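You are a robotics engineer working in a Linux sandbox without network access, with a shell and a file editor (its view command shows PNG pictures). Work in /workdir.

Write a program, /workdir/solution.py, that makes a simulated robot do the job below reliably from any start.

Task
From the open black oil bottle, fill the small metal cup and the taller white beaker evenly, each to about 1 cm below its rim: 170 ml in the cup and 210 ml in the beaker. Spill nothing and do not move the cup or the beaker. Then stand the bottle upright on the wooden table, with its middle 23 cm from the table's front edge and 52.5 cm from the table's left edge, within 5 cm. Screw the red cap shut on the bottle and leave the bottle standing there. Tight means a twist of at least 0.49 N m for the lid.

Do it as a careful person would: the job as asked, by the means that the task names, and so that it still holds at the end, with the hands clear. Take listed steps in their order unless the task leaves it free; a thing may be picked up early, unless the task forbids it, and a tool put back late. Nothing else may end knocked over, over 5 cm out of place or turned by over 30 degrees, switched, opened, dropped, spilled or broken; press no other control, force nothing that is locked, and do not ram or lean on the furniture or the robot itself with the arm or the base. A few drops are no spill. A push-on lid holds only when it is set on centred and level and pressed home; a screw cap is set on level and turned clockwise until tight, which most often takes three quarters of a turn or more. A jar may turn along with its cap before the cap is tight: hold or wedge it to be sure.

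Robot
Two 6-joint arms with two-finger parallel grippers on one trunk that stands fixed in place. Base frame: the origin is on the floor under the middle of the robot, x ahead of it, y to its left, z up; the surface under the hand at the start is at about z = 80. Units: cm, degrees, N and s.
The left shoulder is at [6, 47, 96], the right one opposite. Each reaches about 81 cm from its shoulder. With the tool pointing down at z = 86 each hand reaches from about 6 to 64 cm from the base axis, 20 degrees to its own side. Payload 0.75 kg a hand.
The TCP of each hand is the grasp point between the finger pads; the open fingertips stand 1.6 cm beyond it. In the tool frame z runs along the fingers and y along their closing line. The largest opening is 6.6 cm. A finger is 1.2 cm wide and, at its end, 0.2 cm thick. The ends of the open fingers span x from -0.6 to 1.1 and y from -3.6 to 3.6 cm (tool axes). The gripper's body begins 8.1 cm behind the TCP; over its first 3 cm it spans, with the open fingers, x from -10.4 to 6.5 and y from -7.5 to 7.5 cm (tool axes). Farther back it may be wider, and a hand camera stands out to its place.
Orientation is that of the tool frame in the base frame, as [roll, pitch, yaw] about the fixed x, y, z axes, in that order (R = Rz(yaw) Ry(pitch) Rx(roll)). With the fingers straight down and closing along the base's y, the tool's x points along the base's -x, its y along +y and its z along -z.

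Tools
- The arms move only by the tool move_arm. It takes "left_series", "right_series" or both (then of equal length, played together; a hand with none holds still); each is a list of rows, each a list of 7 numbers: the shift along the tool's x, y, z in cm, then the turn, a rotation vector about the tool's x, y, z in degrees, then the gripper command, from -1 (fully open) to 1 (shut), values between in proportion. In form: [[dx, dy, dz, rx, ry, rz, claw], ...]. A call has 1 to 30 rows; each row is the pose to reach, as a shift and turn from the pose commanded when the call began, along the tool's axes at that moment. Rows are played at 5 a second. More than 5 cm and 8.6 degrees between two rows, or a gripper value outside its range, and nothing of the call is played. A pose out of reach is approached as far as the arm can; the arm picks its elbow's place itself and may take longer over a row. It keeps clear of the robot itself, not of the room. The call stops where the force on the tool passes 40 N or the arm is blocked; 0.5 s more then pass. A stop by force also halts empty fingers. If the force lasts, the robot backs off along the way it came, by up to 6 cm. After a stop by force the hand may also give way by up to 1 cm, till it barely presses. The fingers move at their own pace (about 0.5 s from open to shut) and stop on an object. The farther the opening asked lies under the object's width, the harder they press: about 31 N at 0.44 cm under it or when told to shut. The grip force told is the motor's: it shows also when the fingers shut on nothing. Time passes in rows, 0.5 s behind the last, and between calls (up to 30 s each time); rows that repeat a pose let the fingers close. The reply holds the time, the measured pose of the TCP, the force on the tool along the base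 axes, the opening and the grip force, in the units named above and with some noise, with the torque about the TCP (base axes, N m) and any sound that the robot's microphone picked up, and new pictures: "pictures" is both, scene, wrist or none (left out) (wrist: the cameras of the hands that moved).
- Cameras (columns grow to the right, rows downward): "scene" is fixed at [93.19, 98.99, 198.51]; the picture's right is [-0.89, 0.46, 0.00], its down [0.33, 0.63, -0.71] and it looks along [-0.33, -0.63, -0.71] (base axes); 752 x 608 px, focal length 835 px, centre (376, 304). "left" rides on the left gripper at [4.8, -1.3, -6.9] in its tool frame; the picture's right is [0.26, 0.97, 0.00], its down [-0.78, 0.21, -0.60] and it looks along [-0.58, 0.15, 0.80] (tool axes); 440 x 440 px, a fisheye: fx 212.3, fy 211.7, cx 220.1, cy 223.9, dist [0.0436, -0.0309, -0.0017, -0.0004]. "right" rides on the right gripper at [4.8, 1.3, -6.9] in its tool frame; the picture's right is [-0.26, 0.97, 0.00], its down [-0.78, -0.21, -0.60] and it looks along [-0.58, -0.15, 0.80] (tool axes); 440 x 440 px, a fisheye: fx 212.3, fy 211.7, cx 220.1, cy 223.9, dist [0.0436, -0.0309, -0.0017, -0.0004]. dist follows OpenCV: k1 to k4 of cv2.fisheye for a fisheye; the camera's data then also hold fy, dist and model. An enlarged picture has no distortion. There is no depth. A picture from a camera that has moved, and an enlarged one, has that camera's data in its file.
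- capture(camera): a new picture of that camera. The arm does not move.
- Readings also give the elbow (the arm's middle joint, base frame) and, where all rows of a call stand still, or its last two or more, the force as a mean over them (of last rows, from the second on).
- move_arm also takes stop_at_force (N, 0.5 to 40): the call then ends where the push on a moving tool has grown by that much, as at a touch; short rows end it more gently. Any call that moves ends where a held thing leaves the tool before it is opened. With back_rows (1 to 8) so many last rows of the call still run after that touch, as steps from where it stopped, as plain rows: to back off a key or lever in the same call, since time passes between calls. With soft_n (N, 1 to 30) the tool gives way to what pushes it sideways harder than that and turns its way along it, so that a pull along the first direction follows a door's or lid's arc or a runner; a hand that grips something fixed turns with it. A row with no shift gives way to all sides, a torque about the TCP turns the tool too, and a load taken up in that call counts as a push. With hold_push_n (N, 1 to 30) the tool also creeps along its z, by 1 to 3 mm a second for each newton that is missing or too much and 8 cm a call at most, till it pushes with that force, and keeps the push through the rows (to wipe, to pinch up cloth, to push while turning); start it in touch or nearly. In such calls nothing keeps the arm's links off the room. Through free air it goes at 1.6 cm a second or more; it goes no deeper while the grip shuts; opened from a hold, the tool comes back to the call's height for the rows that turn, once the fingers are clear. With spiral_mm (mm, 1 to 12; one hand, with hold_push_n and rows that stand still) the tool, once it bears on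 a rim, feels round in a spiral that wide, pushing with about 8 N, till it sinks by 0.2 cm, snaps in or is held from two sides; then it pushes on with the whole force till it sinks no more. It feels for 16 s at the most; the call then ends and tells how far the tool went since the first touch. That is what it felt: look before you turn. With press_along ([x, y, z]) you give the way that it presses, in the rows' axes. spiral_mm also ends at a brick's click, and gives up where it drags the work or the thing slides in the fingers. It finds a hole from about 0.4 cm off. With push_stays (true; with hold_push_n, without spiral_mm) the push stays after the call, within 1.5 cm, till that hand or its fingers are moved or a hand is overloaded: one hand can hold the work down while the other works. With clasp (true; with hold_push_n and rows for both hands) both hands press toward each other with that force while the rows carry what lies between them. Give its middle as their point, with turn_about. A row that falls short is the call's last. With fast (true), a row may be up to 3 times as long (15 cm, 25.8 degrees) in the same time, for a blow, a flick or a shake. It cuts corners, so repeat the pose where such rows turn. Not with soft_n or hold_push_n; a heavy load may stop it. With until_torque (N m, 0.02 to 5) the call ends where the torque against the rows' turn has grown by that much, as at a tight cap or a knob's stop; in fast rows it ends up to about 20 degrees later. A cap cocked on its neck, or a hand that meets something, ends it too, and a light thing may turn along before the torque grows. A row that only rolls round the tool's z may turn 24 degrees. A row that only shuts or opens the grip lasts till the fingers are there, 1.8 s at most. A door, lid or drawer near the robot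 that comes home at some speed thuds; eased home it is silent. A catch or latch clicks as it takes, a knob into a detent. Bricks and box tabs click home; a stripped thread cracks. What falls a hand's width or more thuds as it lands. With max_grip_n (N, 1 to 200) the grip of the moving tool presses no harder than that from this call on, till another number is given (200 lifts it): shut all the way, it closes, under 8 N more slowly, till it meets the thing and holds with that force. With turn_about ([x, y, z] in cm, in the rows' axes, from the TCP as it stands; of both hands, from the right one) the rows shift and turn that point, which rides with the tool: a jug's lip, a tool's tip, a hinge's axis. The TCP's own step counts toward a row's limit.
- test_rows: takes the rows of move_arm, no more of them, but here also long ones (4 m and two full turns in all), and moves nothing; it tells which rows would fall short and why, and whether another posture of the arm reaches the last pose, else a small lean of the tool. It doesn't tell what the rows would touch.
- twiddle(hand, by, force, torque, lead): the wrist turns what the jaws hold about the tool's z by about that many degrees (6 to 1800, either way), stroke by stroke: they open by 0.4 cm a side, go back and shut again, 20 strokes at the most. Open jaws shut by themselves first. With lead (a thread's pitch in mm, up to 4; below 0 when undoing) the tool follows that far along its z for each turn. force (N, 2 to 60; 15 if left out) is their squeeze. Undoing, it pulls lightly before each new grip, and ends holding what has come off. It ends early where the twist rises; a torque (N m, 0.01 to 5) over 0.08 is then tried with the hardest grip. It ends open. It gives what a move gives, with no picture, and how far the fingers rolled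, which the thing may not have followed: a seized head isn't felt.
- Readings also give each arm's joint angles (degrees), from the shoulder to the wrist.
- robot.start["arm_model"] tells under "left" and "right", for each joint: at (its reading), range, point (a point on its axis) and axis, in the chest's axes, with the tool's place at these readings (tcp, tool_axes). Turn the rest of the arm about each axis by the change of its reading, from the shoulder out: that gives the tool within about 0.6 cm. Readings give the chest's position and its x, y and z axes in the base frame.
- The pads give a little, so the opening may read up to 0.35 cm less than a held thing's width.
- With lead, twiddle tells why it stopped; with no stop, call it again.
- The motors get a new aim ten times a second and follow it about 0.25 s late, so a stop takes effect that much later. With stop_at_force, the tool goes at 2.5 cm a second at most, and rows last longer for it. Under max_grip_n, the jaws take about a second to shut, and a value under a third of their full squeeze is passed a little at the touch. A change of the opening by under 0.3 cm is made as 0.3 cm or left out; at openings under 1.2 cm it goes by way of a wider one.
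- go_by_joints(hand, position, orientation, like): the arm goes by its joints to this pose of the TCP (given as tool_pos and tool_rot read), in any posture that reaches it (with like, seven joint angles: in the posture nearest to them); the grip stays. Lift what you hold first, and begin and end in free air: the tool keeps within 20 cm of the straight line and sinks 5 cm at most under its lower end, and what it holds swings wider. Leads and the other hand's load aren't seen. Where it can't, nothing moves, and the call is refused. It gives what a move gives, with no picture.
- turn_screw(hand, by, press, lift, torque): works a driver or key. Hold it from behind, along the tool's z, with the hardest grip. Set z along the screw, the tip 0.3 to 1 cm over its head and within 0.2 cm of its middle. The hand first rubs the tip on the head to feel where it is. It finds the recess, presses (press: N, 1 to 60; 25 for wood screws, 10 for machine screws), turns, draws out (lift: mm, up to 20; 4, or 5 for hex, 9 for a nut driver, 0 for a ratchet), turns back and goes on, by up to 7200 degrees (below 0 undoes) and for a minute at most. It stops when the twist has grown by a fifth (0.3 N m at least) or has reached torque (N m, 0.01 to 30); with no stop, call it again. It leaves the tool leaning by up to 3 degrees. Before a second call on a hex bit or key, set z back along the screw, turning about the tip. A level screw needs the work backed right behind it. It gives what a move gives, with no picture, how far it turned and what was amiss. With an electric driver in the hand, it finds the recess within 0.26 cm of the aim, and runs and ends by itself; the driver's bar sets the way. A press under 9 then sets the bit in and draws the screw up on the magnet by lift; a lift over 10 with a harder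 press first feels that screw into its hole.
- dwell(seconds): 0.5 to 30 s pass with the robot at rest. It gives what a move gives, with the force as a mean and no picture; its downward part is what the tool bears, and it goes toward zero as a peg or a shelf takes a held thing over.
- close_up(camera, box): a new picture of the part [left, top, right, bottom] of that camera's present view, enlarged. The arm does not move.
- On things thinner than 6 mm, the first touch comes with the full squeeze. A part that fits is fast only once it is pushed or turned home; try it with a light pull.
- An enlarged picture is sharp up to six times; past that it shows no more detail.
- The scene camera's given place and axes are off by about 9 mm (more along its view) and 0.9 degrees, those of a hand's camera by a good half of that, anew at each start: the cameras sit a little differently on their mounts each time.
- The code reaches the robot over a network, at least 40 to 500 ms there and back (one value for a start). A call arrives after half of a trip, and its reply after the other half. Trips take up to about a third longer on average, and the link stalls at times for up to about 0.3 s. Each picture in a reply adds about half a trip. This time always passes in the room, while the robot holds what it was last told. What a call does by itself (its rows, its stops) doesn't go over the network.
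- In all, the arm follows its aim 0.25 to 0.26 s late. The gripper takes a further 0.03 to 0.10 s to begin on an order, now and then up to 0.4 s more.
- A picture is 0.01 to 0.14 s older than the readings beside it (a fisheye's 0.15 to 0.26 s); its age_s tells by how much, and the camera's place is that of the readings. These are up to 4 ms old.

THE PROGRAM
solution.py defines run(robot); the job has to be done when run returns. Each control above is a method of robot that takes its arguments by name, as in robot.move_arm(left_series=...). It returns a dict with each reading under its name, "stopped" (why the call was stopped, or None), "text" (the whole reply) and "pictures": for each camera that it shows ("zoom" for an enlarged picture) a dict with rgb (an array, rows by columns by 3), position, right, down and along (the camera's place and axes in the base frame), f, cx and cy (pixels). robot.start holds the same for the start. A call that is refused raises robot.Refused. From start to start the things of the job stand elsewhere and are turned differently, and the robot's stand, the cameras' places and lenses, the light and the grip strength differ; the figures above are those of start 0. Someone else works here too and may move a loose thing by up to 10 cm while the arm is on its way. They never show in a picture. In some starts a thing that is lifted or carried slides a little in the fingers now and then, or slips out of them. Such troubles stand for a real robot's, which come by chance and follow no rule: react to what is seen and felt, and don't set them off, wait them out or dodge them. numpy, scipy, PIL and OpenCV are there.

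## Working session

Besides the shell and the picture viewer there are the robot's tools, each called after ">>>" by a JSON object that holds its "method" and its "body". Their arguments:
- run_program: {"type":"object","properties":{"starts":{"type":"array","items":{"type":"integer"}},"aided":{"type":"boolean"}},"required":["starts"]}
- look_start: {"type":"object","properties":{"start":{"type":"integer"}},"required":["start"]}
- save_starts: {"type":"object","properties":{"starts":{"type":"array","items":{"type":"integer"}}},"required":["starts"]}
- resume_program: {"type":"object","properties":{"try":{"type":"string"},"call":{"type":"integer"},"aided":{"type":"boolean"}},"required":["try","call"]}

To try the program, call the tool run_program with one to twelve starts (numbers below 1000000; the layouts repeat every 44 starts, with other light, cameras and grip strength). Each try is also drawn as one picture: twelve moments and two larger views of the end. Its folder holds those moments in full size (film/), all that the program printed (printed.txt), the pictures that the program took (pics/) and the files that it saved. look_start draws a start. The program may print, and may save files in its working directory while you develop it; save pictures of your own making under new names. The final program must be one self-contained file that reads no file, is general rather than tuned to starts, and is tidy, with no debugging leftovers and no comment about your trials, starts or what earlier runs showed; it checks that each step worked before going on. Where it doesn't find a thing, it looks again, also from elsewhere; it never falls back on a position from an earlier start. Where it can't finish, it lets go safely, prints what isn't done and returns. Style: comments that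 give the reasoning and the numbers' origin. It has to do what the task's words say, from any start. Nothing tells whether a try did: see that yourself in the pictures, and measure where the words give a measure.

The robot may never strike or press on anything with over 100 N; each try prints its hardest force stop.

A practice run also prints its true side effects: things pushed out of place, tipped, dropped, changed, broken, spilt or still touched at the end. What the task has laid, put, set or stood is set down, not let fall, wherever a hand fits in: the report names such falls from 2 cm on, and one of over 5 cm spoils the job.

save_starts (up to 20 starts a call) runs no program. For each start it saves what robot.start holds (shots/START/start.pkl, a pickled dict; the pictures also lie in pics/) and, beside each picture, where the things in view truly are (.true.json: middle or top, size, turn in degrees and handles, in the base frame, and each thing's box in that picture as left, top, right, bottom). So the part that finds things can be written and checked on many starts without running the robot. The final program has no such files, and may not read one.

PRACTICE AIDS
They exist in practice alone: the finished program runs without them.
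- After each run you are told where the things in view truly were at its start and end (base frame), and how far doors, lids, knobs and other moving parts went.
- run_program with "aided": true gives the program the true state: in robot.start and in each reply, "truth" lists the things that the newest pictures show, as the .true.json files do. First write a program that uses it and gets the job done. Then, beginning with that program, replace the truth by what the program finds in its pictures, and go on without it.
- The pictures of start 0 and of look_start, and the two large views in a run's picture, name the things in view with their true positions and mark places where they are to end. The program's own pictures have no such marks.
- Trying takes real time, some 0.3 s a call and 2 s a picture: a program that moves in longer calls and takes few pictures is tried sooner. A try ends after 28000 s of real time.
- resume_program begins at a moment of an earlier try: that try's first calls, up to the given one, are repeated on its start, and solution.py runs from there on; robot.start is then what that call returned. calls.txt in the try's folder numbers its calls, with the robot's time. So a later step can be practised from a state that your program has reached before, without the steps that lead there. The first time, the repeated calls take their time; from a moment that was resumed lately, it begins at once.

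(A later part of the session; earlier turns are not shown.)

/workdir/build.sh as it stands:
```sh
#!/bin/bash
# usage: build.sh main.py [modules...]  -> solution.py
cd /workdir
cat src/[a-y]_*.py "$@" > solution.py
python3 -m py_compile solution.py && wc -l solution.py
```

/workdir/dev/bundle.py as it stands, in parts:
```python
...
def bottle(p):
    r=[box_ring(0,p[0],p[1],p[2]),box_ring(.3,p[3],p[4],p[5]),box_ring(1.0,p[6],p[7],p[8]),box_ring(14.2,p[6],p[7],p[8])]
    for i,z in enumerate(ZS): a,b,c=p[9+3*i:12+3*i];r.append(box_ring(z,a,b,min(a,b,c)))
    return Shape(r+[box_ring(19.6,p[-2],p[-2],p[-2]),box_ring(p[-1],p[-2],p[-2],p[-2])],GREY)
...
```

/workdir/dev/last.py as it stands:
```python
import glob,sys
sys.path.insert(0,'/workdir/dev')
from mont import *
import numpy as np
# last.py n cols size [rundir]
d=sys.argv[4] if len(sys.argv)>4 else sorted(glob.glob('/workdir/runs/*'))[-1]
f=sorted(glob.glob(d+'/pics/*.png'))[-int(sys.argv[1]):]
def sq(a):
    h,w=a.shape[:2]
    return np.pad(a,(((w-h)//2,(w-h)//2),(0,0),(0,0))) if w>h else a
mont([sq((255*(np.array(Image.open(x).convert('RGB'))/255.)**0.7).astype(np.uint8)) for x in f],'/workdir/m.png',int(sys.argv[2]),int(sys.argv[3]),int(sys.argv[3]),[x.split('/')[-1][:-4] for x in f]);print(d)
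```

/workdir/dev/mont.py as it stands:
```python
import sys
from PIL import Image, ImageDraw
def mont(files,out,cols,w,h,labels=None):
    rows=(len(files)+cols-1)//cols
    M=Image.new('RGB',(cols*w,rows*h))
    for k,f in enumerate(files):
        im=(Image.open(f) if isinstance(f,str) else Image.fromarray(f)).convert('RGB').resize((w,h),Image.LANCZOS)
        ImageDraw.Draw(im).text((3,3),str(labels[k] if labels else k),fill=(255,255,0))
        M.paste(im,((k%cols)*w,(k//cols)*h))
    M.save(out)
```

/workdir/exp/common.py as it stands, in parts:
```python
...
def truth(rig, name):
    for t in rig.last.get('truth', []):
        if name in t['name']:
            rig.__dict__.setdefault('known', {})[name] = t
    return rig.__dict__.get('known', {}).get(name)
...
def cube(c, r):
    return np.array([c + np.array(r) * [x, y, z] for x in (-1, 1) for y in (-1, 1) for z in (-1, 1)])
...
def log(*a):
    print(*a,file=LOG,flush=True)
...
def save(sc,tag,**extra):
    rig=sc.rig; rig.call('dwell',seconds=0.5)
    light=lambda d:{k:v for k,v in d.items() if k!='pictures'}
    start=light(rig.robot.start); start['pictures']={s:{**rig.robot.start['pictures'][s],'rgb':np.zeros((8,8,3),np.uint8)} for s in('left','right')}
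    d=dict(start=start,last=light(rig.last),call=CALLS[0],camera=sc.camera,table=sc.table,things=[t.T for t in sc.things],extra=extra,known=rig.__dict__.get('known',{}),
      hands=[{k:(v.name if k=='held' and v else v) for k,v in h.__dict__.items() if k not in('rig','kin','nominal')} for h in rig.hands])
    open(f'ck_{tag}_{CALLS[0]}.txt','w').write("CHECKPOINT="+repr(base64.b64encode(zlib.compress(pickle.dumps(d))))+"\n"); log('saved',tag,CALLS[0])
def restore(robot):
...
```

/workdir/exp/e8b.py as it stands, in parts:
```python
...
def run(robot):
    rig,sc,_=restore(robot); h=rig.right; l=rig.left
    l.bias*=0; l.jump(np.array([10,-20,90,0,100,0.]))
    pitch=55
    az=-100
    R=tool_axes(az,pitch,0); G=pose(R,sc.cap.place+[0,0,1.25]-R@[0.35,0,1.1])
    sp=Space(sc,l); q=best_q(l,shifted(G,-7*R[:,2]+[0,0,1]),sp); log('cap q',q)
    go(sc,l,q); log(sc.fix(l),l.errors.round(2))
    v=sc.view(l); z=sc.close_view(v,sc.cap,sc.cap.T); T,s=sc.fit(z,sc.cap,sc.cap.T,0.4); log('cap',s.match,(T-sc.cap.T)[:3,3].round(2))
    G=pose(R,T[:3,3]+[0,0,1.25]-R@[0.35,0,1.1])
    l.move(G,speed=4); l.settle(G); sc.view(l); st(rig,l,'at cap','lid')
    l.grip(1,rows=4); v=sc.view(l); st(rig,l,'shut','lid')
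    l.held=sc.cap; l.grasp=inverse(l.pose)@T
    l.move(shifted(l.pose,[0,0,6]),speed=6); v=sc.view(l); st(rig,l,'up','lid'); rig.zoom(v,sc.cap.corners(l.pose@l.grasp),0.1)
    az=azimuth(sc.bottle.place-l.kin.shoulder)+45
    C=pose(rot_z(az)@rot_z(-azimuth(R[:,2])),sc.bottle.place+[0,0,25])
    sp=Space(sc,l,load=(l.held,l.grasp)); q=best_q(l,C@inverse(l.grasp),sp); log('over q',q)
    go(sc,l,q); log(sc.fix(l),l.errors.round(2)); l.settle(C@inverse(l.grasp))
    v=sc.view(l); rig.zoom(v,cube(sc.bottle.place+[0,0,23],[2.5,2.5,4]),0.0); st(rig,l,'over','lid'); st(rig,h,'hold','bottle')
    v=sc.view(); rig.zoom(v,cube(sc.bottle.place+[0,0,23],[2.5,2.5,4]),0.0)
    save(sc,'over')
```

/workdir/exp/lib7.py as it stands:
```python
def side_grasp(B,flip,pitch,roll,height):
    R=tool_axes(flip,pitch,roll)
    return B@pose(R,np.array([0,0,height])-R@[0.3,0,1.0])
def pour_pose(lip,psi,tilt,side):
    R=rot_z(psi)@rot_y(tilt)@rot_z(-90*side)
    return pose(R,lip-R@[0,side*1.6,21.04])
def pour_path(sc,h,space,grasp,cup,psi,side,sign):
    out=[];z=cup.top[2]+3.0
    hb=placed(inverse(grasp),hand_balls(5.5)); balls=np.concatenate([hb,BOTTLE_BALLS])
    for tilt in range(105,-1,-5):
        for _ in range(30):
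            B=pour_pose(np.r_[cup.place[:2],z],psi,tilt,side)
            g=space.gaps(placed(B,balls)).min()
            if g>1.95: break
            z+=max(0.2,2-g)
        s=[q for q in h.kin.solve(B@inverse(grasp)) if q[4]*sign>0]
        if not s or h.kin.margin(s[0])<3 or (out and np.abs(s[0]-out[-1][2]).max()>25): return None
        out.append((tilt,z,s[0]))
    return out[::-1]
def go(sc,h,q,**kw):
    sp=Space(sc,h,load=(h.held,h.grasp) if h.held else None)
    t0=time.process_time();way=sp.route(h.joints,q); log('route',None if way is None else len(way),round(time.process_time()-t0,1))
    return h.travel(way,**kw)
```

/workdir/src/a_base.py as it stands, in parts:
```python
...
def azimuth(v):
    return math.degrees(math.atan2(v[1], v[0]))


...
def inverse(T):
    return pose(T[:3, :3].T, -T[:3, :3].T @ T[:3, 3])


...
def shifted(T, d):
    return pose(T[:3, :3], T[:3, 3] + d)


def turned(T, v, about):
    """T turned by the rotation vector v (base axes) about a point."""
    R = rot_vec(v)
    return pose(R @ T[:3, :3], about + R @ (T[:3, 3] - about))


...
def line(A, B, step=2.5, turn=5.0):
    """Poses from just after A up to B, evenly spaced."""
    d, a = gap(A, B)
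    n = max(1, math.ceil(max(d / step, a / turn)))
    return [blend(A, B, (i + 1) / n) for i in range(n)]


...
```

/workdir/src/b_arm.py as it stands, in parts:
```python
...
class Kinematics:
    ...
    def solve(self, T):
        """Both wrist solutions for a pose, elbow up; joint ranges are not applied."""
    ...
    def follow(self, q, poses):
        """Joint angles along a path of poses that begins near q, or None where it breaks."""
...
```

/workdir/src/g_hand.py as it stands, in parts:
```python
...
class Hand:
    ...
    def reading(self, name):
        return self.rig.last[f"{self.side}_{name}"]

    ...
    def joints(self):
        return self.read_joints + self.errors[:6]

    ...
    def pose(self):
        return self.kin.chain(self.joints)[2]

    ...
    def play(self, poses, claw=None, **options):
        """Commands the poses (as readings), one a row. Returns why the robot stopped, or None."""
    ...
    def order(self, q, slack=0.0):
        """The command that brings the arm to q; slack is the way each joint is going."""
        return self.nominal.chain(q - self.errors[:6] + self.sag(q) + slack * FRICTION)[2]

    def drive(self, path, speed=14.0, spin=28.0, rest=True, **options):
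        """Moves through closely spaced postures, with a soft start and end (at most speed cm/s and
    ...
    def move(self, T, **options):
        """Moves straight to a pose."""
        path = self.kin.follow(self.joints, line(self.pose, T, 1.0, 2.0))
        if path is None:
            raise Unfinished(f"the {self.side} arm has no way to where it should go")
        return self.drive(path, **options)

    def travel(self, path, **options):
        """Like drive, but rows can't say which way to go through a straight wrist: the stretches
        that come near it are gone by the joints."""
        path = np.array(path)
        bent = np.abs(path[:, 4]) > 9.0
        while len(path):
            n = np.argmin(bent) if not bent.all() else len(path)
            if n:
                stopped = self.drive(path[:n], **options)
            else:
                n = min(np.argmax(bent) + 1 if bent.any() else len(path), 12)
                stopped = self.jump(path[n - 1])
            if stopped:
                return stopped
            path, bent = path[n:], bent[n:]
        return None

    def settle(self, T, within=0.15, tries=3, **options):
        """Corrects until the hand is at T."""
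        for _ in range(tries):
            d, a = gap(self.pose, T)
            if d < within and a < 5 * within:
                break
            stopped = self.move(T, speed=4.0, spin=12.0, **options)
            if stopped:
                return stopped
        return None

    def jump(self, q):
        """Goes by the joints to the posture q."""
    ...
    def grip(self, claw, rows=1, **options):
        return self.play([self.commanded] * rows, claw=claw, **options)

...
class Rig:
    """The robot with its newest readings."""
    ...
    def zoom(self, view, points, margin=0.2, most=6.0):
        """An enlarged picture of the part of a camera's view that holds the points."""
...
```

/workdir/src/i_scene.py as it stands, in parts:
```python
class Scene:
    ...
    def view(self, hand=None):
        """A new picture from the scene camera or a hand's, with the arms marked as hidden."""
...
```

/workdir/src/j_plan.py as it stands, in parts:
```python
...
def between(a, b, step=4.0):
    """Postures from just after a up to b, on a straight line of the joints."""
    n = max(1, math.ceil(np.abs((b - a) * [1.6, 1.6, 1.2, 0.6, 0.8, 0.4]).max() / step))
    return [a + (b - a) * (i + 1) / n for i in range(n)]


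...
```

View /workdir/m.png

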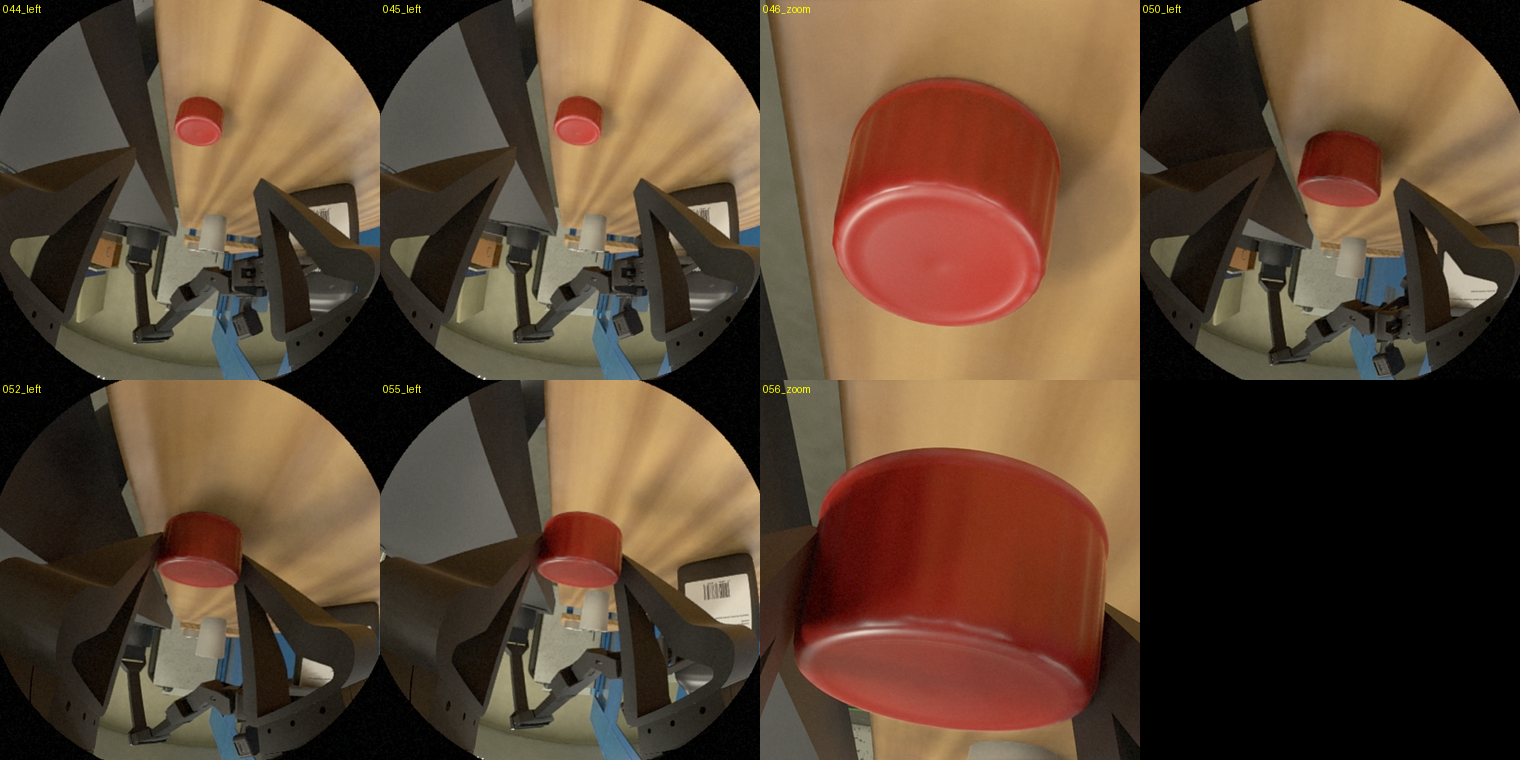

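```bash
cd /workdir; python3 - <<'EOF'
s=open('exp/e8b.py').read()
s=s.replace("    pitch=55","""    for q in ([10,-20,90,0,-50,0.],[10,-10,80,90,40,-60.],[0,-10,70,150,-60,40.],[10,-20,90,-30,60,-100.],[10,-20,90,-120,-30,100.],[10,-20,90,0,100,0.]):
        q=np.array(q); s=l.drive(between(l.joints,q)); log('cross',q,l.joints.round(1),s,[x for x in rig.last['text'].split('\\n') if 'reach' in x])
    pitch=55""")
s=s.replace("log('over q',q)","q=[x for x in l.kin.solve(C@inverse(l.grasp)) if x[4]>0][0]; log('over q',q)")
open('exp/e8b.py','w').write(s)
EOF
./build.sh exp/common.py exp/lib7.py runs/013_start0/ck_stood_30.txt exp/e8b.py
```

```text
1374 solution.py
```

>>> {"method": "resume_program", "body": {"try": "runs/013_start0", "call": 30, "aided": true}}

```text
start 0: the program ran to its end; ended at 158 s after 36 calls; force stops 0; side effects: oil bottle is still touched; oil bottle/cap is still touched; picture: runs/017_start0/film.png
truly, at the start (base frame, cm): motor oil bottle middle [36.7, 0.8, 91.1], turned 4.0 degrees; oil cup middle [52.8, -16.8, 83.8], turned 176.0 degrees; coolant beaker middle [30.0, -23.2, 84.5], turned 167.0 degrees; long wooden table top [50.0, 2.5, 80.0], turned 90.0 degrees; lid middle [23.3, 13.0, 81.1], turned 90.0 degrees
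truly, at the end (base frame, cm): motor oil bottle middle [43.0, 2.4, 91.2], turned 50.0 degrees; oil cup middle [52.8, -16.8, 83.8], turned 176.0 degrees; coolant beaker middle [30.0, -23.2, 84.5], turned 167.0 degrees; long wooden table top [50.0, 2.5, 80.0], turned 90.0 degrees; lid middle [43.2, 2.3, 106.3], turned -177.0 degrees
```

```bash
cd /workdir; d=$(ls -d runs/* | tail -1); cut -c1-260 $d/log.txt; tail -1 $d/calls.txt; python3 dev/last.py 4 4 380
```

```text
cross [ 10. -20.  90.   0. -50.   0.] [ 10.3 -19.5  89.7  -0.  -49.9  -0.1] None []
cross [ 10. -10.  80.  90.  40. -60.] [  9.9  -9.8  79.8  89.5  40.1 -59.7] None []
cross [  0. -10.  70. 150. -60.  40.] [ -0.1 -10.4  70.  150.3 -60.2  40. ] None []
cross [  10.  -20.   90.  -30.   60. -100.] [   9.9  -20.3   90.2  -29.6   60.1 -100.5] None []
cross [  10.  -20.   90. -120.  -30.  100.] [   9.9  -19.6   89.5 -120.2  -30.7   99.8] None []
cross [ 10. -20.  90.   0. 100.   0.] [ 10.1 -20.5  90.3  -0.1 100.2   0.2] None []
cap q [ 44.69553488  -1.34492578 135.73143798  52.87215785  36.26267286 -96.60128275]
route 14 0.0
True [ 0.73 -0.41  0.52  0.73  3.   -1.85  1.09  1.28  0.07]
cap 0.9878048780487805 [-0.01  0.07  0.  ]
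at cap t 139.7 tcp [22.84 14.49 82.32] lag [ 0.64 -1.33  0.47] [-0.  -2.3  3.2] q [  51.8   12.8  134.6   74.4   26.1 -115.2] op 6.61 F [2.2, -3.2, -2.6] [23.3, 13.0, 81.1] 90.0 0 
shut t 141.5 tcp [22.81 14.47 82.35] lag [ 0.67 -1.3   0.45] [ 0.1 -2.4  3.1] q [  51.9   12.8  134.6   74.6   26.2 -115.3] op 3.84 F [2.3, -1.9, 0.2] [23.4, 13.0, 81.1] 90.0 0 
up t 144.6 tcp [22.78 14.36 88.54] lag [ 0.72 -1.48  0.54] [-0.8 -2.3  3.8] q [ 51.9   2.3 132.   53.8  32.1 -91.9] op 3.84 F [0.9, -1.4, -1.2] [23.4, 12.9, 87.3] 89.0 0 
over q [ 61.10918551  30.24861533  50.67040936 -28.5945198   78.64155238  55.26643767]
route 29 0.0
True [ 0.01 -0.11  0.23  0.95  3.21 -2.44  0.7   1.23  0.05]
over t 156.1 tcp [ 42.5    3.38 107.42] lag [-0.04 -1.95  2.02] [-4.8 -3.2  0.8] q [ 60.7  30.5  50.2 -28.4  78.6  54.7] op 3.84 F [-1.1, 3.3, -2.0] [43.2, 2.3, 106.3] -177.0 0 
hold t 156.1 tcp [41.81  3.12 91.41] lag [ 0.87 -1.22  1.67] [ 3.   1.2 -0.6] q [ 54.8  34.  104.6   7.5 -38.8  -5.3] op 5.74 F [0.3, -0.6, -2.9] [43.0, 2.4, 91.2] 50.0 1 
saved over 66
66 158.0 s dwell
/workdir/runs/017_start0
```

View /workdir/m.png

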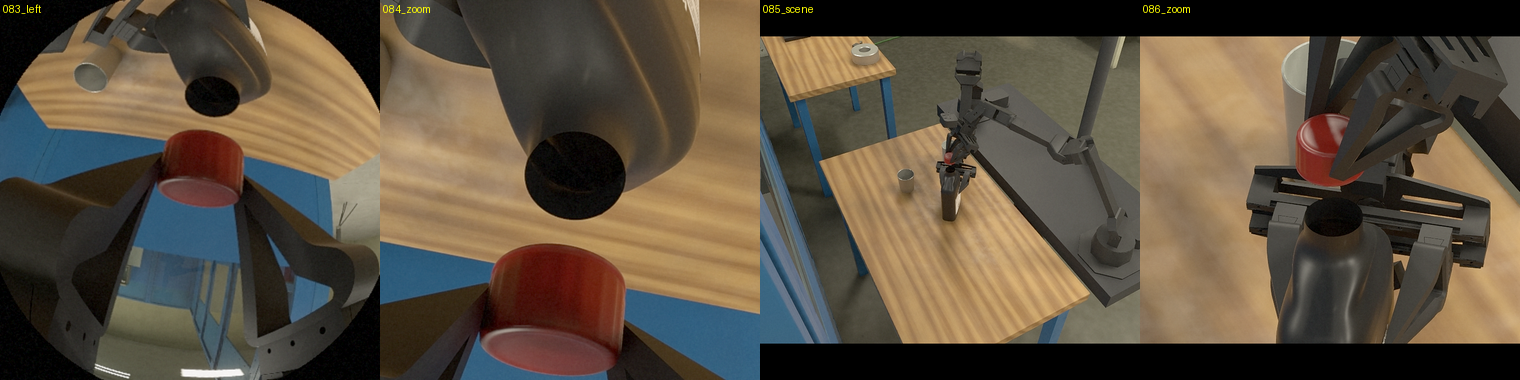

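```bash
cd /workdir; python3 - <<'EOF'
s=open('src/g_hand.py').read()
a=s.index('    def travel(self'); b=s.index('    def settle(self')
s=s[:a]+s[b:]
open('src/g_hand.py','w').write(s)
s=open('exp/lib7.py').read().replace('h.travel','h.drive');open('exp/lib7.py','w').write(s)
EOF
cat > exp/e11.py <<'EOF'
def tell(rig,l,tag):
    r=rig.last; rig.zoom(V,cube(NECK,[3,3,3]),0.0); b=truth(rig,'bottle'); c=truth(rig,'lid')
    extra=[x for x in r.get('mtext','').split('\n') if not x.startswith(('left_','right_','time','chest','left joints'))]
    log(tag,'tcp',l.pose[:3,3].round(2),'az',round(azimuth(l.pose[:3,2])),'F',l.reading('wrist_force'),'M',l.reading('torque'),'Mr',rig.right.reading('torque')[2],'op',l.opening,'lid',c['centre'],c['yaw'],c.get('tilt'),'b',b['centre'],b['yaw'],b['tilt'],extra)
_c2=Rig.call
def _v(self,name,**a):
    r=_c2(self,name,**a)
    if name in('move_arm','twiddle'): self.last['mtext']=r['text']
    return r
Rig.call=_v
def run(robot):
    global V,NECK
    rig,sc,_=restore(robot); h=rig.right; l=rig.left
    V=sc.view(); NECK=sc.bottle.place+[0,0,22]
    T=shifted(l.pose,[-0.2,0.1,0]); l.touching=True
    for z in (1.5,2.5,3.0,3.5,4.0,4.5,5.0):
        l.move(shifted(T,[0,0,-z]),speed=2); tell(rig,l,f'down {z}')
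    T=shifted(T,[0,0,-5.0]); axis=(T@l.grasp)[:3,3]
    save(sc,'on',T=T)
    for stroke in range(4):
        for a in range(30,91,30):
            s=l.drive(l.kin.follow(l.joints,[turned(T,[0,0,-b],axis) for b in range(a-28,a+1,2)]),spin=20,until_torque=0.8); tell(rig,l,f'turn {stroke} {a} {s}')
            if s: return
        l.grip(-0.7,rows=2); tell(rig,l,'open')
        T[2,3]=l.pose[2,3]
        l.drive(l.kin.follow(l.joints,[turned(T,[0,0,-b],axis) for b in range(88,-1,-2)])); l.grip(1,rows=3); tell(rig,l,'regrip')
        T[2,3]-=0.3
EOF
./build.sh exp/common.py exp/lib7.py runs/017_start0/ck_over_66.txt exp/e11.py
```

```text
1358 solution.py
```

>>> {"method": "resume_program", "body": {"try": "runs/017_start0", "call": 66, "aided": true}}

```text
start 0: the program ran to its end; ended at 264 s after 60 calls; force stops 0; side effects: oil bottle is still touched; oil bottle/cap is still touched; picture: runs/018_start0/film.png
truly, at the start (base frame, cm): motor oil bottle middle [36.7, 0.8, 91.1], turned 4.0 degrees; oil cup middle [52.8, -16.8, 83.8], turned 176.0 degrees; coolant beaker middle [30.0, -23.2, 84.5], turned 167.0 degrees; long wooden table top [50.0, 2.5, 80.0], turned 90.0 degrees; lid middle [23.3, 13.0, 81.1], turned 90.0 degrees
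truly, at the end (base frame, cm): motor oil bottle middle [43.1, 2.3, 91.2], turned 48.0 degrees; oil cup middle [52.8, -16.8, 83.8], turned 176.0 degrees; coolant beaker middle [30.0, -23.2, 84.5], turned 167.0 degrees; long wooden table top [50.0, 2.5, 80.0], turned 90.0 degrees; lid middle [43.2, 2.3, 101.6], turned -90.0 degrees
```

```bash
cd /workdir; d=$(ls -d runs/* | tail -1); cut -c1-330 $d/log.txt; tail -1 $d/calls.txt
```

```text
down 1.5 tcp [ 42.3    3.33 105.38] az -6 F [-2.1, 4.7, -5.0] M [-0.2, 0.01, -0.13] Mr -0.01 op 3.84 lid [43.0, 2.2, 104.2] -177.0 0 b [43.0, 2.4, 91.2] 50.0 1 []
down 2.5 tcp [ 42.31   3.27 104.57] az -7 F [7.1, -11.0, 5.4] M [0.14, 0.18, 0.13] Mr -0.04 op 3.84 lid [43.0, 2.2, 103.4] -177.0 0 b [43.0, 2.4, 91.2] 50.0 1 []
down 3.0 tcp [ 42.27   3.36 104.23] az -7 F [1.5, -1.3, -1.0] M [-0.16, -0.06, -0.13] Mr -0.04 op 3.84 lid [43.0, 2.3, 103.1] -177.0 0 b [43.0, 2.4, 91.2] 50.0 1 []
down 3.5 tcp [ 42.28   3.36 103.66] az -7 F [-1.6, 2.9, -3.7] M [-0.13, -0.21, -0.07] Mr 0.01 op 3.84 lid [43.0, 2.3, 102.5] -177.0 0 b [43.0, 2.4, 91.2] 50.0 1 []
down 4.0 tcp [ 42.32   3.43 103.04] az -6 F [2.4, -2.6, -0.5] M [0.12, 0.12, 0.06] Mr -0.06 op 3.84 lid [43.0, 2.3, 101.9] -177.0 0 b [43.0, 2.4, 91.2] 50.0 0 []
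down 4.5 tcp [ 42.32   3.44 103.02] az -7 F [-3.6, 7.0, -3.0] M [0.05, -0.05, -0.11] Mr 0.08 op 3.84 lid [43.0, 2.3, 101.9] -177.0 0 b [43.0, 2.4, 91.2] 50.0 0 []
down 5.0 tcp [ 42.42   3.37 103.01] az -7 F [-5.0, 8.1, -1.7] M [-0.15, -0.35, -0.24] Mr -0.04 op 3.84 lid [43.1, 2.2, 101.9] -177.0 1 b [43.0, 2.3, 91.2] 50.0 1 []
saved on 82
turn 0 30 None tcp [ 42.45   3.47 102.96] az -37 F [4.3, -10.4, 9.3] M [0.5, 0.28, 0.16] Mr 0.05 op 3.84 lid [43.2, 2.2, 101.8] 153.0 1 b [43.0, 2.3, 91.2] 50.0 1 []
turn 0 60 None tcp [ 42.48   3.48 102.97] az -66 F [-1.0, 0.1, 2.1] M [-0.44, 0.13, 0.07] Mr -0.09 op 3.84 lid [43.1, 2.2, 101.8] 124.0 1 b [43.0, 2.3, 91.2] 50.0 1 []
turn 0 90 None tcp [ 42.53   3.49 102.97] az -96 F [-7.6, 5.5, -1.4] M [-0.36, 0.22, 0.17] Mr -0.14 op 3.84 lid [43.0, 2.3, 101.8] 93.0 0 b [43.0, 2.3, 91.2] 50.0 0 []
open tcp [ 42.63   3.66 102.86] az -96 F [-8.7, 7.3, -3.1] M [-0.31, -0.1, 0.19] Mr -0.03 op 5.62 lid [43.0, 2.3, 101.8] 93.0 0 b [43.0, 2.3, 91.2] 50.0 0 []
regrip tcp [ 42.26   3.38 102.8 ] az -6 F [-1.9, 4.5, 0.1] M [0.06, -0.14, 0.0] Mr 0.03 op 3.8 lid [43.1, 2.3, 101.8] 93.0 0 b [43.0, 2.3, 91.2] 50.0 0 []
turn 1 30 None tcp [ 42.41   3.45 102.77] az -37 F [8.8, -12.5, 9.4] M [0.38, 0.52, 0.19] Mr 0.01 op 3.8 lid [43.2, 2.2, 101.7] 63.0 1 b [43.1, 2.3, 91.2] 50.0 1 []
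turn 1 60 None tcp [ 42.48   3.53 102.78] az -66 F [-6.2, 5.5, -0.2] M [-0.4, -0.14, 0.09] Mr -0.09 op 3.8 lid [43.1, 2.1, 101.7] 34.0 1 b [43.1, 2.3, 91.2] 50.0 1 []
turn 1 90 None tcp [ 42.45   3.58 102.81] az -97 F [3.8, -3.9, 4.4] M [0.18, 0.44, -0.12] Mr 0.01 op 3.8 lid [43.0, 2.2, 101.7] 4.0 1 b [43.0, 2.3, 91.2] 50.0 1 []
open tcp [ 42.52   3.62 102.77] az -96 F [4.1, -4.5, 3.3] M [0.16, 0.31, -0.11] Mr 0.05 op 5.59 lid [43.0, 2.2, 101.7] 4.0 1 b [43.0, 2.3, 91.2] 50.0 1 []
regrip tcp [ 42.27   3.34 102.75] az -7 F [2.7, -5.9, 2.2] M [0.29, 0.03, 0.14] Mr -0.01 op 3.84 lid [43.0, 2.2, 101.7] 4.0 1 b [43.0, 2.3, 91.2] 50.0 1 []
turn 2 30 None tcp [ 42.36   3.43 102.69] az -37 F [2.5, -4.6, 2.6] M [0.08, 0.04, 0.05] Mr -0.07 op 3.84 lid [43.1, 2.2, 101.7] -26.0 1 b [43.1, 2.3, 91.2] 50.0 1 []
turn 2 60 None tcp [ 42.41   3.48 102.69] az -67 F [-0.6, -1.5, 0.9] M [-0.13, 0.06, 0.07] Mr -0.02 op 3.84 lid [43.0, 2.2, 101.6] -56.0 1 b [43.0, 2.3, 91.2] 50.0 1 []
turn 2 90 None tcp [ 42.76   3.64 102.71] az -96 F [-8.6, 5.2, -0.3] M [-0.18, 0.01, 0.81] Mr -0.62 op 3.84 lid [43.3, 2.3, 101.6] -80.0 1 b [43.1, 2.3, 91.2] 50.0 1 []
open tcp [ 42.8    3.69 102.67] az -96 F [-0.5, 0.6, -0.6] M [-0.24, -0.09, 0.19] Mr -0.14 op 5.62 lid [43.2, 2.3, 101.6] -79.0 1 b [43.1, 2.3, 91.2] 50.0 1 []
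regrip tcp [ 42.24   3.39 102.69] az -7 F [-1.0, -0.8, 0.1] M [0.36, -0.04, 0.18] Mr -0.01 op 3.8 lid [43.2, 2.2, 101.6] -79.0 1 b [43.1, 2.3, 91.2] 50.0 1 []
turn 3 30 None tcp [ 42.68   3.59 102.67] az -36 F [1.6, -1.6, 0.8] M [-0.31, -0.37, 0.51] Mr -0.67 op 3.76 lid [43.2, 2.5, 101.6] -89.0 1 b [43.1, 2.4, 91.2] 48.0 1 []
turn 3 60 None tcp [ 42.67   3.7  102.66] az -66 F [1.7, -2.5, 0.8] M [0.04, 0.14, 0.74] Mr -0.71 op 3.76 lid [43.2, 2.5, 101.6] -90.0 1 b [43.1, 2.4, 91.2] 48.0 1 []
turn 3 90 None tcp [ 43.01   3.69 102.7 ] az -95 F [10.6, -9.7, 8.8] M [0.37, 0.32, 0.83] Mr -0.84 op 3.8 lid [43.5, 2.2, 101.6] -91.0 1 b [43.3, 2.2, 91.2] 47.0 1 []
open tcp [ 42.95   3.7  102.63] az -95 F [7.9, -6.4, 4.7] M [0.05, 0.05, 0.02] Mr -0.1 op 5.59 lid [43.2, 2.4, 101.6] -90.0 1 b [43.1, 2.3, 91.2] 48.0 1 []
regrip tcp [ 42.27   3.42 102.68] az -7 F [-2.8, 4.4, 0.5] M [0.18, -0.17, 0.08] Mr -0.01 op 3.84 lid [43.2, 2.3, 101.6] -90.0 0 b [43.1, 2.3, 91.2] 48.0 0 []
126 263.7 s close_up
```

```bash
cd /workdir; python3 - <<'EOF'
s=open('exp/e11.py').read()
a=s.index("    T=shifted(l.pose,[-0.2")
s=s[:a]+'''    T=shifted(l.pose,[-0.2,0.17,-1.8]); c=(T@l.grasp)[:3,3]
    for d,tilt in (([0.25,0],[0,0]),([0,0.3],[0,0]),([-0.45,0],[0,0]),([0,-0.45],[0,0]),([0.7,0],[0,0]),([0,0.7],[0,0]),([0,0],[5,0]),([0,0],[0,6]),([0,0],[-9,0]),([0,0],[0,-10])):
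        U=shifted(turned(T,[*tilt,0],c),[*d,0]); l.touching=False
        l.move(U,speed=3); l.settle(U); tell(rig,l,f'== {d} {tilt}'); l.touching=True
        l.move(shifted(U,[0,0,-3.4]),speed=1.5); tell(rig,l,'   down')
        l.move(U,speed=3)
'''
s=s.replace("'F',l.reading('wrist_force'),'M',l.reading('torque'),'Mr',rig.right.reading('torque')[2],","'Fr',rig.right.reading('wrist_force'),")
open('exp/e12.py','w').write(s)
EOF
./build.sh exp/common.py exp/lib7.py runs/017_start0/ck_over_66.txt exp/e12.py
```

```text
1351 solution.py
```

>>> {"method": "resume_program", "body": {"try": "runs/017_start0", "call": 66, "aided": true}}

```text
start 0: the program ran to its end; ended at 284 s after 72 calls; force stops 0; side effects: oil bottle is still touched; oil bottle/cap is still touched; picture: runs/019_start0/film.png
truly, at the start (base frame, cm): motor oil bottle middle [36.7, 0.8, 91.1], turned 4.0 degrees; oil cup middle [52.8, -16.8, 83.8], turned 176.0 degrees; coolant beaker middle [30.0, -23.2, 84.5], turned 167.0 degrees; long wooden table top [50.0, 2.5, 80.0], turned 90.0 degrees; lid middle [23.3, 13.0, 81.1], turned 90.0 degrees
truly, at the end (base frame, cm): motor oil bottle middle [43.0, 2.4, 91.2], turned 50.0 degrees; oil cup middle [52.8, -16.8, 83.8], turned 176.0 degrees; coolant beaker middle [30.0, -23.2, 84.5], turned 167.0 degrees; long wooden table top [50.0, 2.5, 80.0], turned 90.0 degrees; lid middle [42.8, 2.4, 104.7], turned -177.0 degrees
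```

```bash
cd /workdir; d=$(ls -d runs/* | tail -1); cut -c1-230 $d/log.txt; tail -1 $d/calls.txt
```

```text
== [0.25, 0] [0, 0] tcp [ 42.5    3.54 105.42] az -6 Fr [-0.4, 0.4, -3.5] op 3.84 lid [43.2, 2.4, 104.3] -177.0 0 b [43.0, 2.4, 91.2] 50.0 1 []
   down tcp [ 42.49   3.56 104.54] az -9 Fr [0.4, -0.7, -3.1] op 3.84 lid [43.2, 2.4, 103.4] -177.0 3 b [43.0, 2.3, 91.2] 50.0 1 []
== [0, 0.3] [0, 0] tcp [ 42.27   3.85 105.65] az -6 Fr [0.3, 1.1, -2.6] op 3.84 lid [43.0, 2.7, 104.5] -177.0 0 b [43.0, 2.4, 91.2] 50.0 1 []
   down tcp [ 42.35   3.76 104.5 ] az -9 Fr [-0.4, 0.3, -3.9] op 3.84 lid [43.1, 2.6, 103.4] -177.0 3 b [43.0, 2.3, 91.2] 50.0 1 []
== [-0.45, 0] [0, 0] tcp [ 41.8    3.54 105.9 ] az -7 Fr [0.1, 0.3, -2.5] op 3.84 lid [42.5, 2.4, 104.7] -177.0 0 b [43.0, 2.4, 91.2] 50.0 1 []
   down tcp [ 41.95   3.48 104.5 ] az -9 Fr [1.0, 0.7, -3.0] op 3.84 lid [42.7, 2.3, 103.4] -177.0 3 b [43.0, 2.3, 91.2] 50.0 1 []
== [0, -0.45] [0, 0] tcp [ 42.24   3.04 105.65] az -7 Fr [-0.1, 0.1, -3.4] op 3.84 lid [43.0, 1.9, 104.5] -177.0 0 b [43.0, 2.4, 91.2] 50.0 1 []
   down tcp [ 42.28   3.09 104.6 ] az -9 Fr [1.0, 0.3, -3.2] op 3.84 lid [43.0, 1.9, 103.5] -177.0 2 b [43.0, 2.4, 91.2] 50.0 1 []
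== [0.7, 0] [0, 0] tcp [ 43.04   3.37 105.43] az -6 Fr [-0.3, 1.0, -2.4] op 3.84 lid [43.7, 2.3, 104.3] -177.0 0 b [43.0, 2.4, 91.2] 50.0 1 []
   down tcp [ 42.99   3.54 104.55] az -9 Fr [0.9, 2.1, -3.4] op 3.84 lid [43.7, 2.4, 103.4] -177.0 1 b [43.0, 2.4, 91.2] 50.0 0 []
== [0, 0.7] [0, 0] tcp [ 42.28   4.18 105.57] az -6 Fr [-0.3, 1.5, -3.0] op 3.84 lid [43.0, 3.1, 104.4] -177.0 2 b [43.0, 2.4, 91.2] 50.0 0 []
   down tcp [ 42.32   4.3  104.49] az -9 Fr [0.7, -0.1, -2.6] op 3.84 lid [43.1, 3.1, 103.4] -177.0 2 b [43.0, 2.4, 91.2] 50.0 0 []
== [0, 0] [5, 0] tcp [ 42.29   3.36 105.65] az 1 Fr [-0.2, 0.9, -2.7] op 3.84 lid [43.0, 2.3, 104.5] -177.0 6 b [43.0, 2.4, 91.2] 50.0 0 []
   down tcp [ 42.35   3.25 103.1 ] az 0 Fr [0.0, -0.5, -3.0] op 3.84 lid [43.1, 2.2, 102.0] -177.0 5 b [43.0, 2.3, 91.2] 50.0 1 []
== [0, 0] [0, 6] tcp [ 42.51   3.55 105.35] az -7 Fr [-0.3, 0.4, -3.8] op 3.84 lid [43.1, 2.5, 104.2] -177.0 8 b [43.0, 2.4, 91.2] 50.0 1 []
   down tcp [ 42.55   3.39 103.21] az -9 Fr [0.5, 0.2, -3.4] op 3.84 lid [43.2, 2.3, 102.0] -177.0 7 b [43.0, 2.3, 91.2] 50.0 1 []
== [0, 0] [-9, 0] tcp [ 42.29   3.82 105.48] az -19 Fr [0.2, -0.3, -2.9] op 3.84 lid [43.0, 2.5, 104.4] -177.0 9 b [43.0, 2.4, 91.2] 50.0 1 []
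   down tcp [ 42.42   3.67 103.23] az -20 Fr [0.4, 0.7, -3.1] op 3.84 lid [43.2, 2.4, 102.1] -178.0 9 b [43.0, 2.3, 91.2] 50.0 1 []
== [0, 0] [0, -10] tcp [ 41.9    3.47 105.61] az -6 Fr [0.0, -0.1, -3.0] op 3.84 lid [42.8, 2.4, 104.5] -177.0 8 b [43.0, 2.3, 91.2] 50.0 1 []
   down tcp [ 42.07   3.41 103.16] az -6 Fr [-0.1, 0.6, -2.5] op 3.84 lid [43.0, 2.3, 102.1] -177.0 9 b [43.0, 2.3, 91.2] 50.0 1 []
138 283.5 s move_arm
```

```bash
cd /workdir; python3 - <<'EOF'
s=open('exp/e12.py').read()
a=s.index("    for d,tilt in")
s=s[:a]+'''    for d in ([0.3,0],[0,0.35],[-0.45,0],[0,-0.45],[0.5,0.4],[-0.5,0.5]):
        U=shifted(T,[*d,0]); l.touching=False; l.bias*=0
        l.jump(l.kin.follow(l.joints,line(l.pose,shifted(U,[0,0,1.5])))[-1])
        l.move(U,speed=3); l.settle(U); tell(rig,l,f'== {d}'); l.touching=True
        l.move(shifted(U,[0,0,-1.6]),speed=1.5); tell(rig,l,'   down')
        t0=rig.last['time']
        l.play([l.commanded]*5,hold_push_n=8,spiral_mm=7,press_along=[float(x) for x in l.commanded[:3,:3].T@[0,0,-1]]); tell(rig,l,f'   spiral {rig.last["time"]-t0:.1f}')
        l.commanded=l.order(l.joints)
        l.move(shifted(l.pose,[0,0,4]),speed=3); tell(rig,l,'   up')
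'''
open('exp/e13.py','w').write(s)
EOF
./build.sh exp/common.py exp/lib7.py runs/017_start0/ck_over_66.txt exp/e13.py
```

```text
1355 solution.py
```

>>> {"method": "resume_program", "body": {"try": "runs/017_start0", "call": 66, "aided": true}}

```text
start 0: the program ran to its end; ended at 325 s after 65 calls; force stops 0; side effects: oil bottle is still touched; oil bottle/cap is still touched; picture: runs/020_start0/film.png
truly, at the start (base frame, cm): motor oil bottle middle [36.7, 0.8, 91.1], turned 4.0 degrees; oil cup middle [52.8, -16.8, 83.8], turned 176.0 degrees; coolant beaker middle [30.0, -23.2, 84.5], turned 167.0 degrees; long wooden table top [50.0, 2.5, 80.0], turned 90.0 degrees; lid middle [23.3, 13.0, 81.1], turned 90.0 degrees
truly, at the end (base frame, cm): motor oil bottle middle [43.3, 2.0, 91.2], turned 49.0 degrees; oil cup middle [52.8, -16.8, 83.8], turned 176.0 degrees; coolant beaker middle [30.0, -23.2, 84.5], turned 167.0 degrees; long wooden table top [50.0, 2.5, 80.0], turned 90.0 degrees; lid middle [42.8, 2.4, 103.7], turned 178.0 degrees
```

```bash
cd /workdir; d=$(ls -d runs/* | tail -1); cut -c1-420 $d/log.txt | sed 's/Fr.*op/op/'; tail -1 $d/calls.txt
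```

```text
== [0.3, 0] tcp [ 42.54   3.54 105.75] az -6 op 3.84 lid [43.2, 2.4, 104.6] -177.0 0 b [43.0, 2.4, 91.2] 50.0 1 []
   down tcp [ 42.51   3.56 104.57] az -7 op 3.84 lid [43.2, 2.4, 103.4] -177.0 1 b [43.0, 2.4, 91.2] 50.0 1 []
   spiral 12.5 tcp [ 42.86   3.12 103.2 ] az -9 opped in row 5 (left hand): it sank and bears again, or is held from two sides; the commanded pose is now the measured one']
   up tcp [ 42.85   3.19 107.16] az -10 op 3.84 lid [43.6, 2.0, 106.1] -178.0 10 b [43.2, 2.2, 91.2] 50.0 2 []
== [0, 0.35] tcp [ 42.4    3.89 105.62] az -7 op 3.84 lid [43.1, 2.8, 104.5] -178.0 12 b [43.2, 2.2, 91.2] 50.0 2 []
   down tcp [ 42.35   3.83 104.83] az -8 op 3.84 lid [43.1, 2.7, 103.8] -178.0 11 b [43.2, 2.2, 91.2] 50.0 2 []
   spiral 17.5 tcp [ 42.73   3.68 104.31] az -11 op 3.84 lid [43.5, 2.5, 103.3] -179.0 4 b [43.2, 2.2, 91.2] 50.0 1 ['the left tool went since the first touch: [0.31, -0.09, -0.47]']
   up tcp [ 42.77   3.69 105.05] az -8 op 3.84 lid [43.5, 2.6, 104.0] -179.0 5 b [43.2, 2.2, 91.2] 50.0 1 []
== [-0.45, 0] tcp [ 41.8    3.5  105.65] az -7 op 3.84 lid [42.5, 2.4, 104.6] -179.0 5 b [43.2, 2.2, 91.2] 50.0 1 []
   down tcp [ 41.84   3.51 104.6 ] az -7 op 3.84 lid [42.5, 2.4, 103.6] -179.0 4 b [43.2, 2.2, 91.2] 50.0 1 []
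   spiral 17.4 tcp [ 42.42   3.25 104.21] az -9 op 3.8 lid [43.1, 2.1, 103.3] -179.0 8 b [43.4, 2.0, 91.2] 49.0 2 ['the left tool went since the first touch: [0.55, -0.23, -0.31]']
   up tcp [ 42.29   2.88 104.57] az -5 op 3.8 lid [42.9, 1.8, 103.6] -179.0 4 b [43.3, 2.1, 91.2] 49.0 2 []
== [0, -0.45] tcp [ 42.23   3.06 105.67] az -7 op 3.84 lid [42.9, 2.0, 104.7] 179.0 4 b [43.3, 2.1, 91.2] 50.0 2 []
   down tcp [ 42.22   3.09 104.43] az -7 op 3.84 lid [42.9, 2.0, 103.4] 179.0 4 b [43.3, 2.1, 91.2] 50.0 2 []
   spiral 8.0 tcp [ 42.72   3.07 103.14] az -9 opped in row 5 (left hand): it sank and bears again, or is held from two sides; the commanded pose is now the measured one']
   up tcp [ 42.72   3.08 106.96] az -9 op 3.8 lid [43.4, 1.9, 105.9] 179.0 10 b [43.3, 2.1, 91.2] 50.0 2 []
== [0.5, 0.4] tcp [ 42.8    4.03 105.56] az -6 op 3.8 lid [43.4, 2.9, 104.6] 179.0 7 b [43.3, 2.1, 91.2] 50.0 2 []
   down tcp [ 42.74   3.95 104.65] az -7 op 3.8 lid [43.4, 2.8, 103.7] 179.0 8 b [43.3, 2.1, 91.2] 50.0 2 []
   spiral 17.5 tcp [ 42.5    4.05 104.29] az -8 op 3.8 lid [43.2, 2.9, 103.4] 178.0 2 b [43.0, 2.2, 91.2] 50.0 0 ['the left tool went since the first touch: [-0.28, 0.15, -0.35]']
   up tcp [ 41.79   3.58 105.57] az -6 op 3.8 lid [42.5, 2.5, 104.6] 177.0 5 b [43.2, 2.1, 91.2] 50.0 1 []
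== [-0.5, 0.5] tcp [ 41.69   4.05 105.6 ] az -7 op 3.8 lid [42.4, 2.9, 104.6] 177.0 4 b [43.2, 2.1, 91.2] 50.0 1 []
   down tcp [ 41.77   4.03 104.46] az -7 op 3.8 lid [42.5, 2.9, 103.5] 176.0 3 b [43.2, 2.1, 91.2] 50.0 1 []
   spiral 17.6 tcp [ 42.3    3.76 104.26] az -10 op 3.8 lid [43.0, 2.6, 103.4] 177.0 3 b [43.5, 1.9, 91.2] 49.0 3 ['the left tool went since the first touch: [0.5, -0.29, -0.13]']
   up tcp [ 42.07   3.54 104.63] az -6 op 3.8 lid [42.8, 2.4, 103.7] 178.0 2 b [43.3, 2.0, 91.2] 49.0 2 []
131 325.0 s close_up
```

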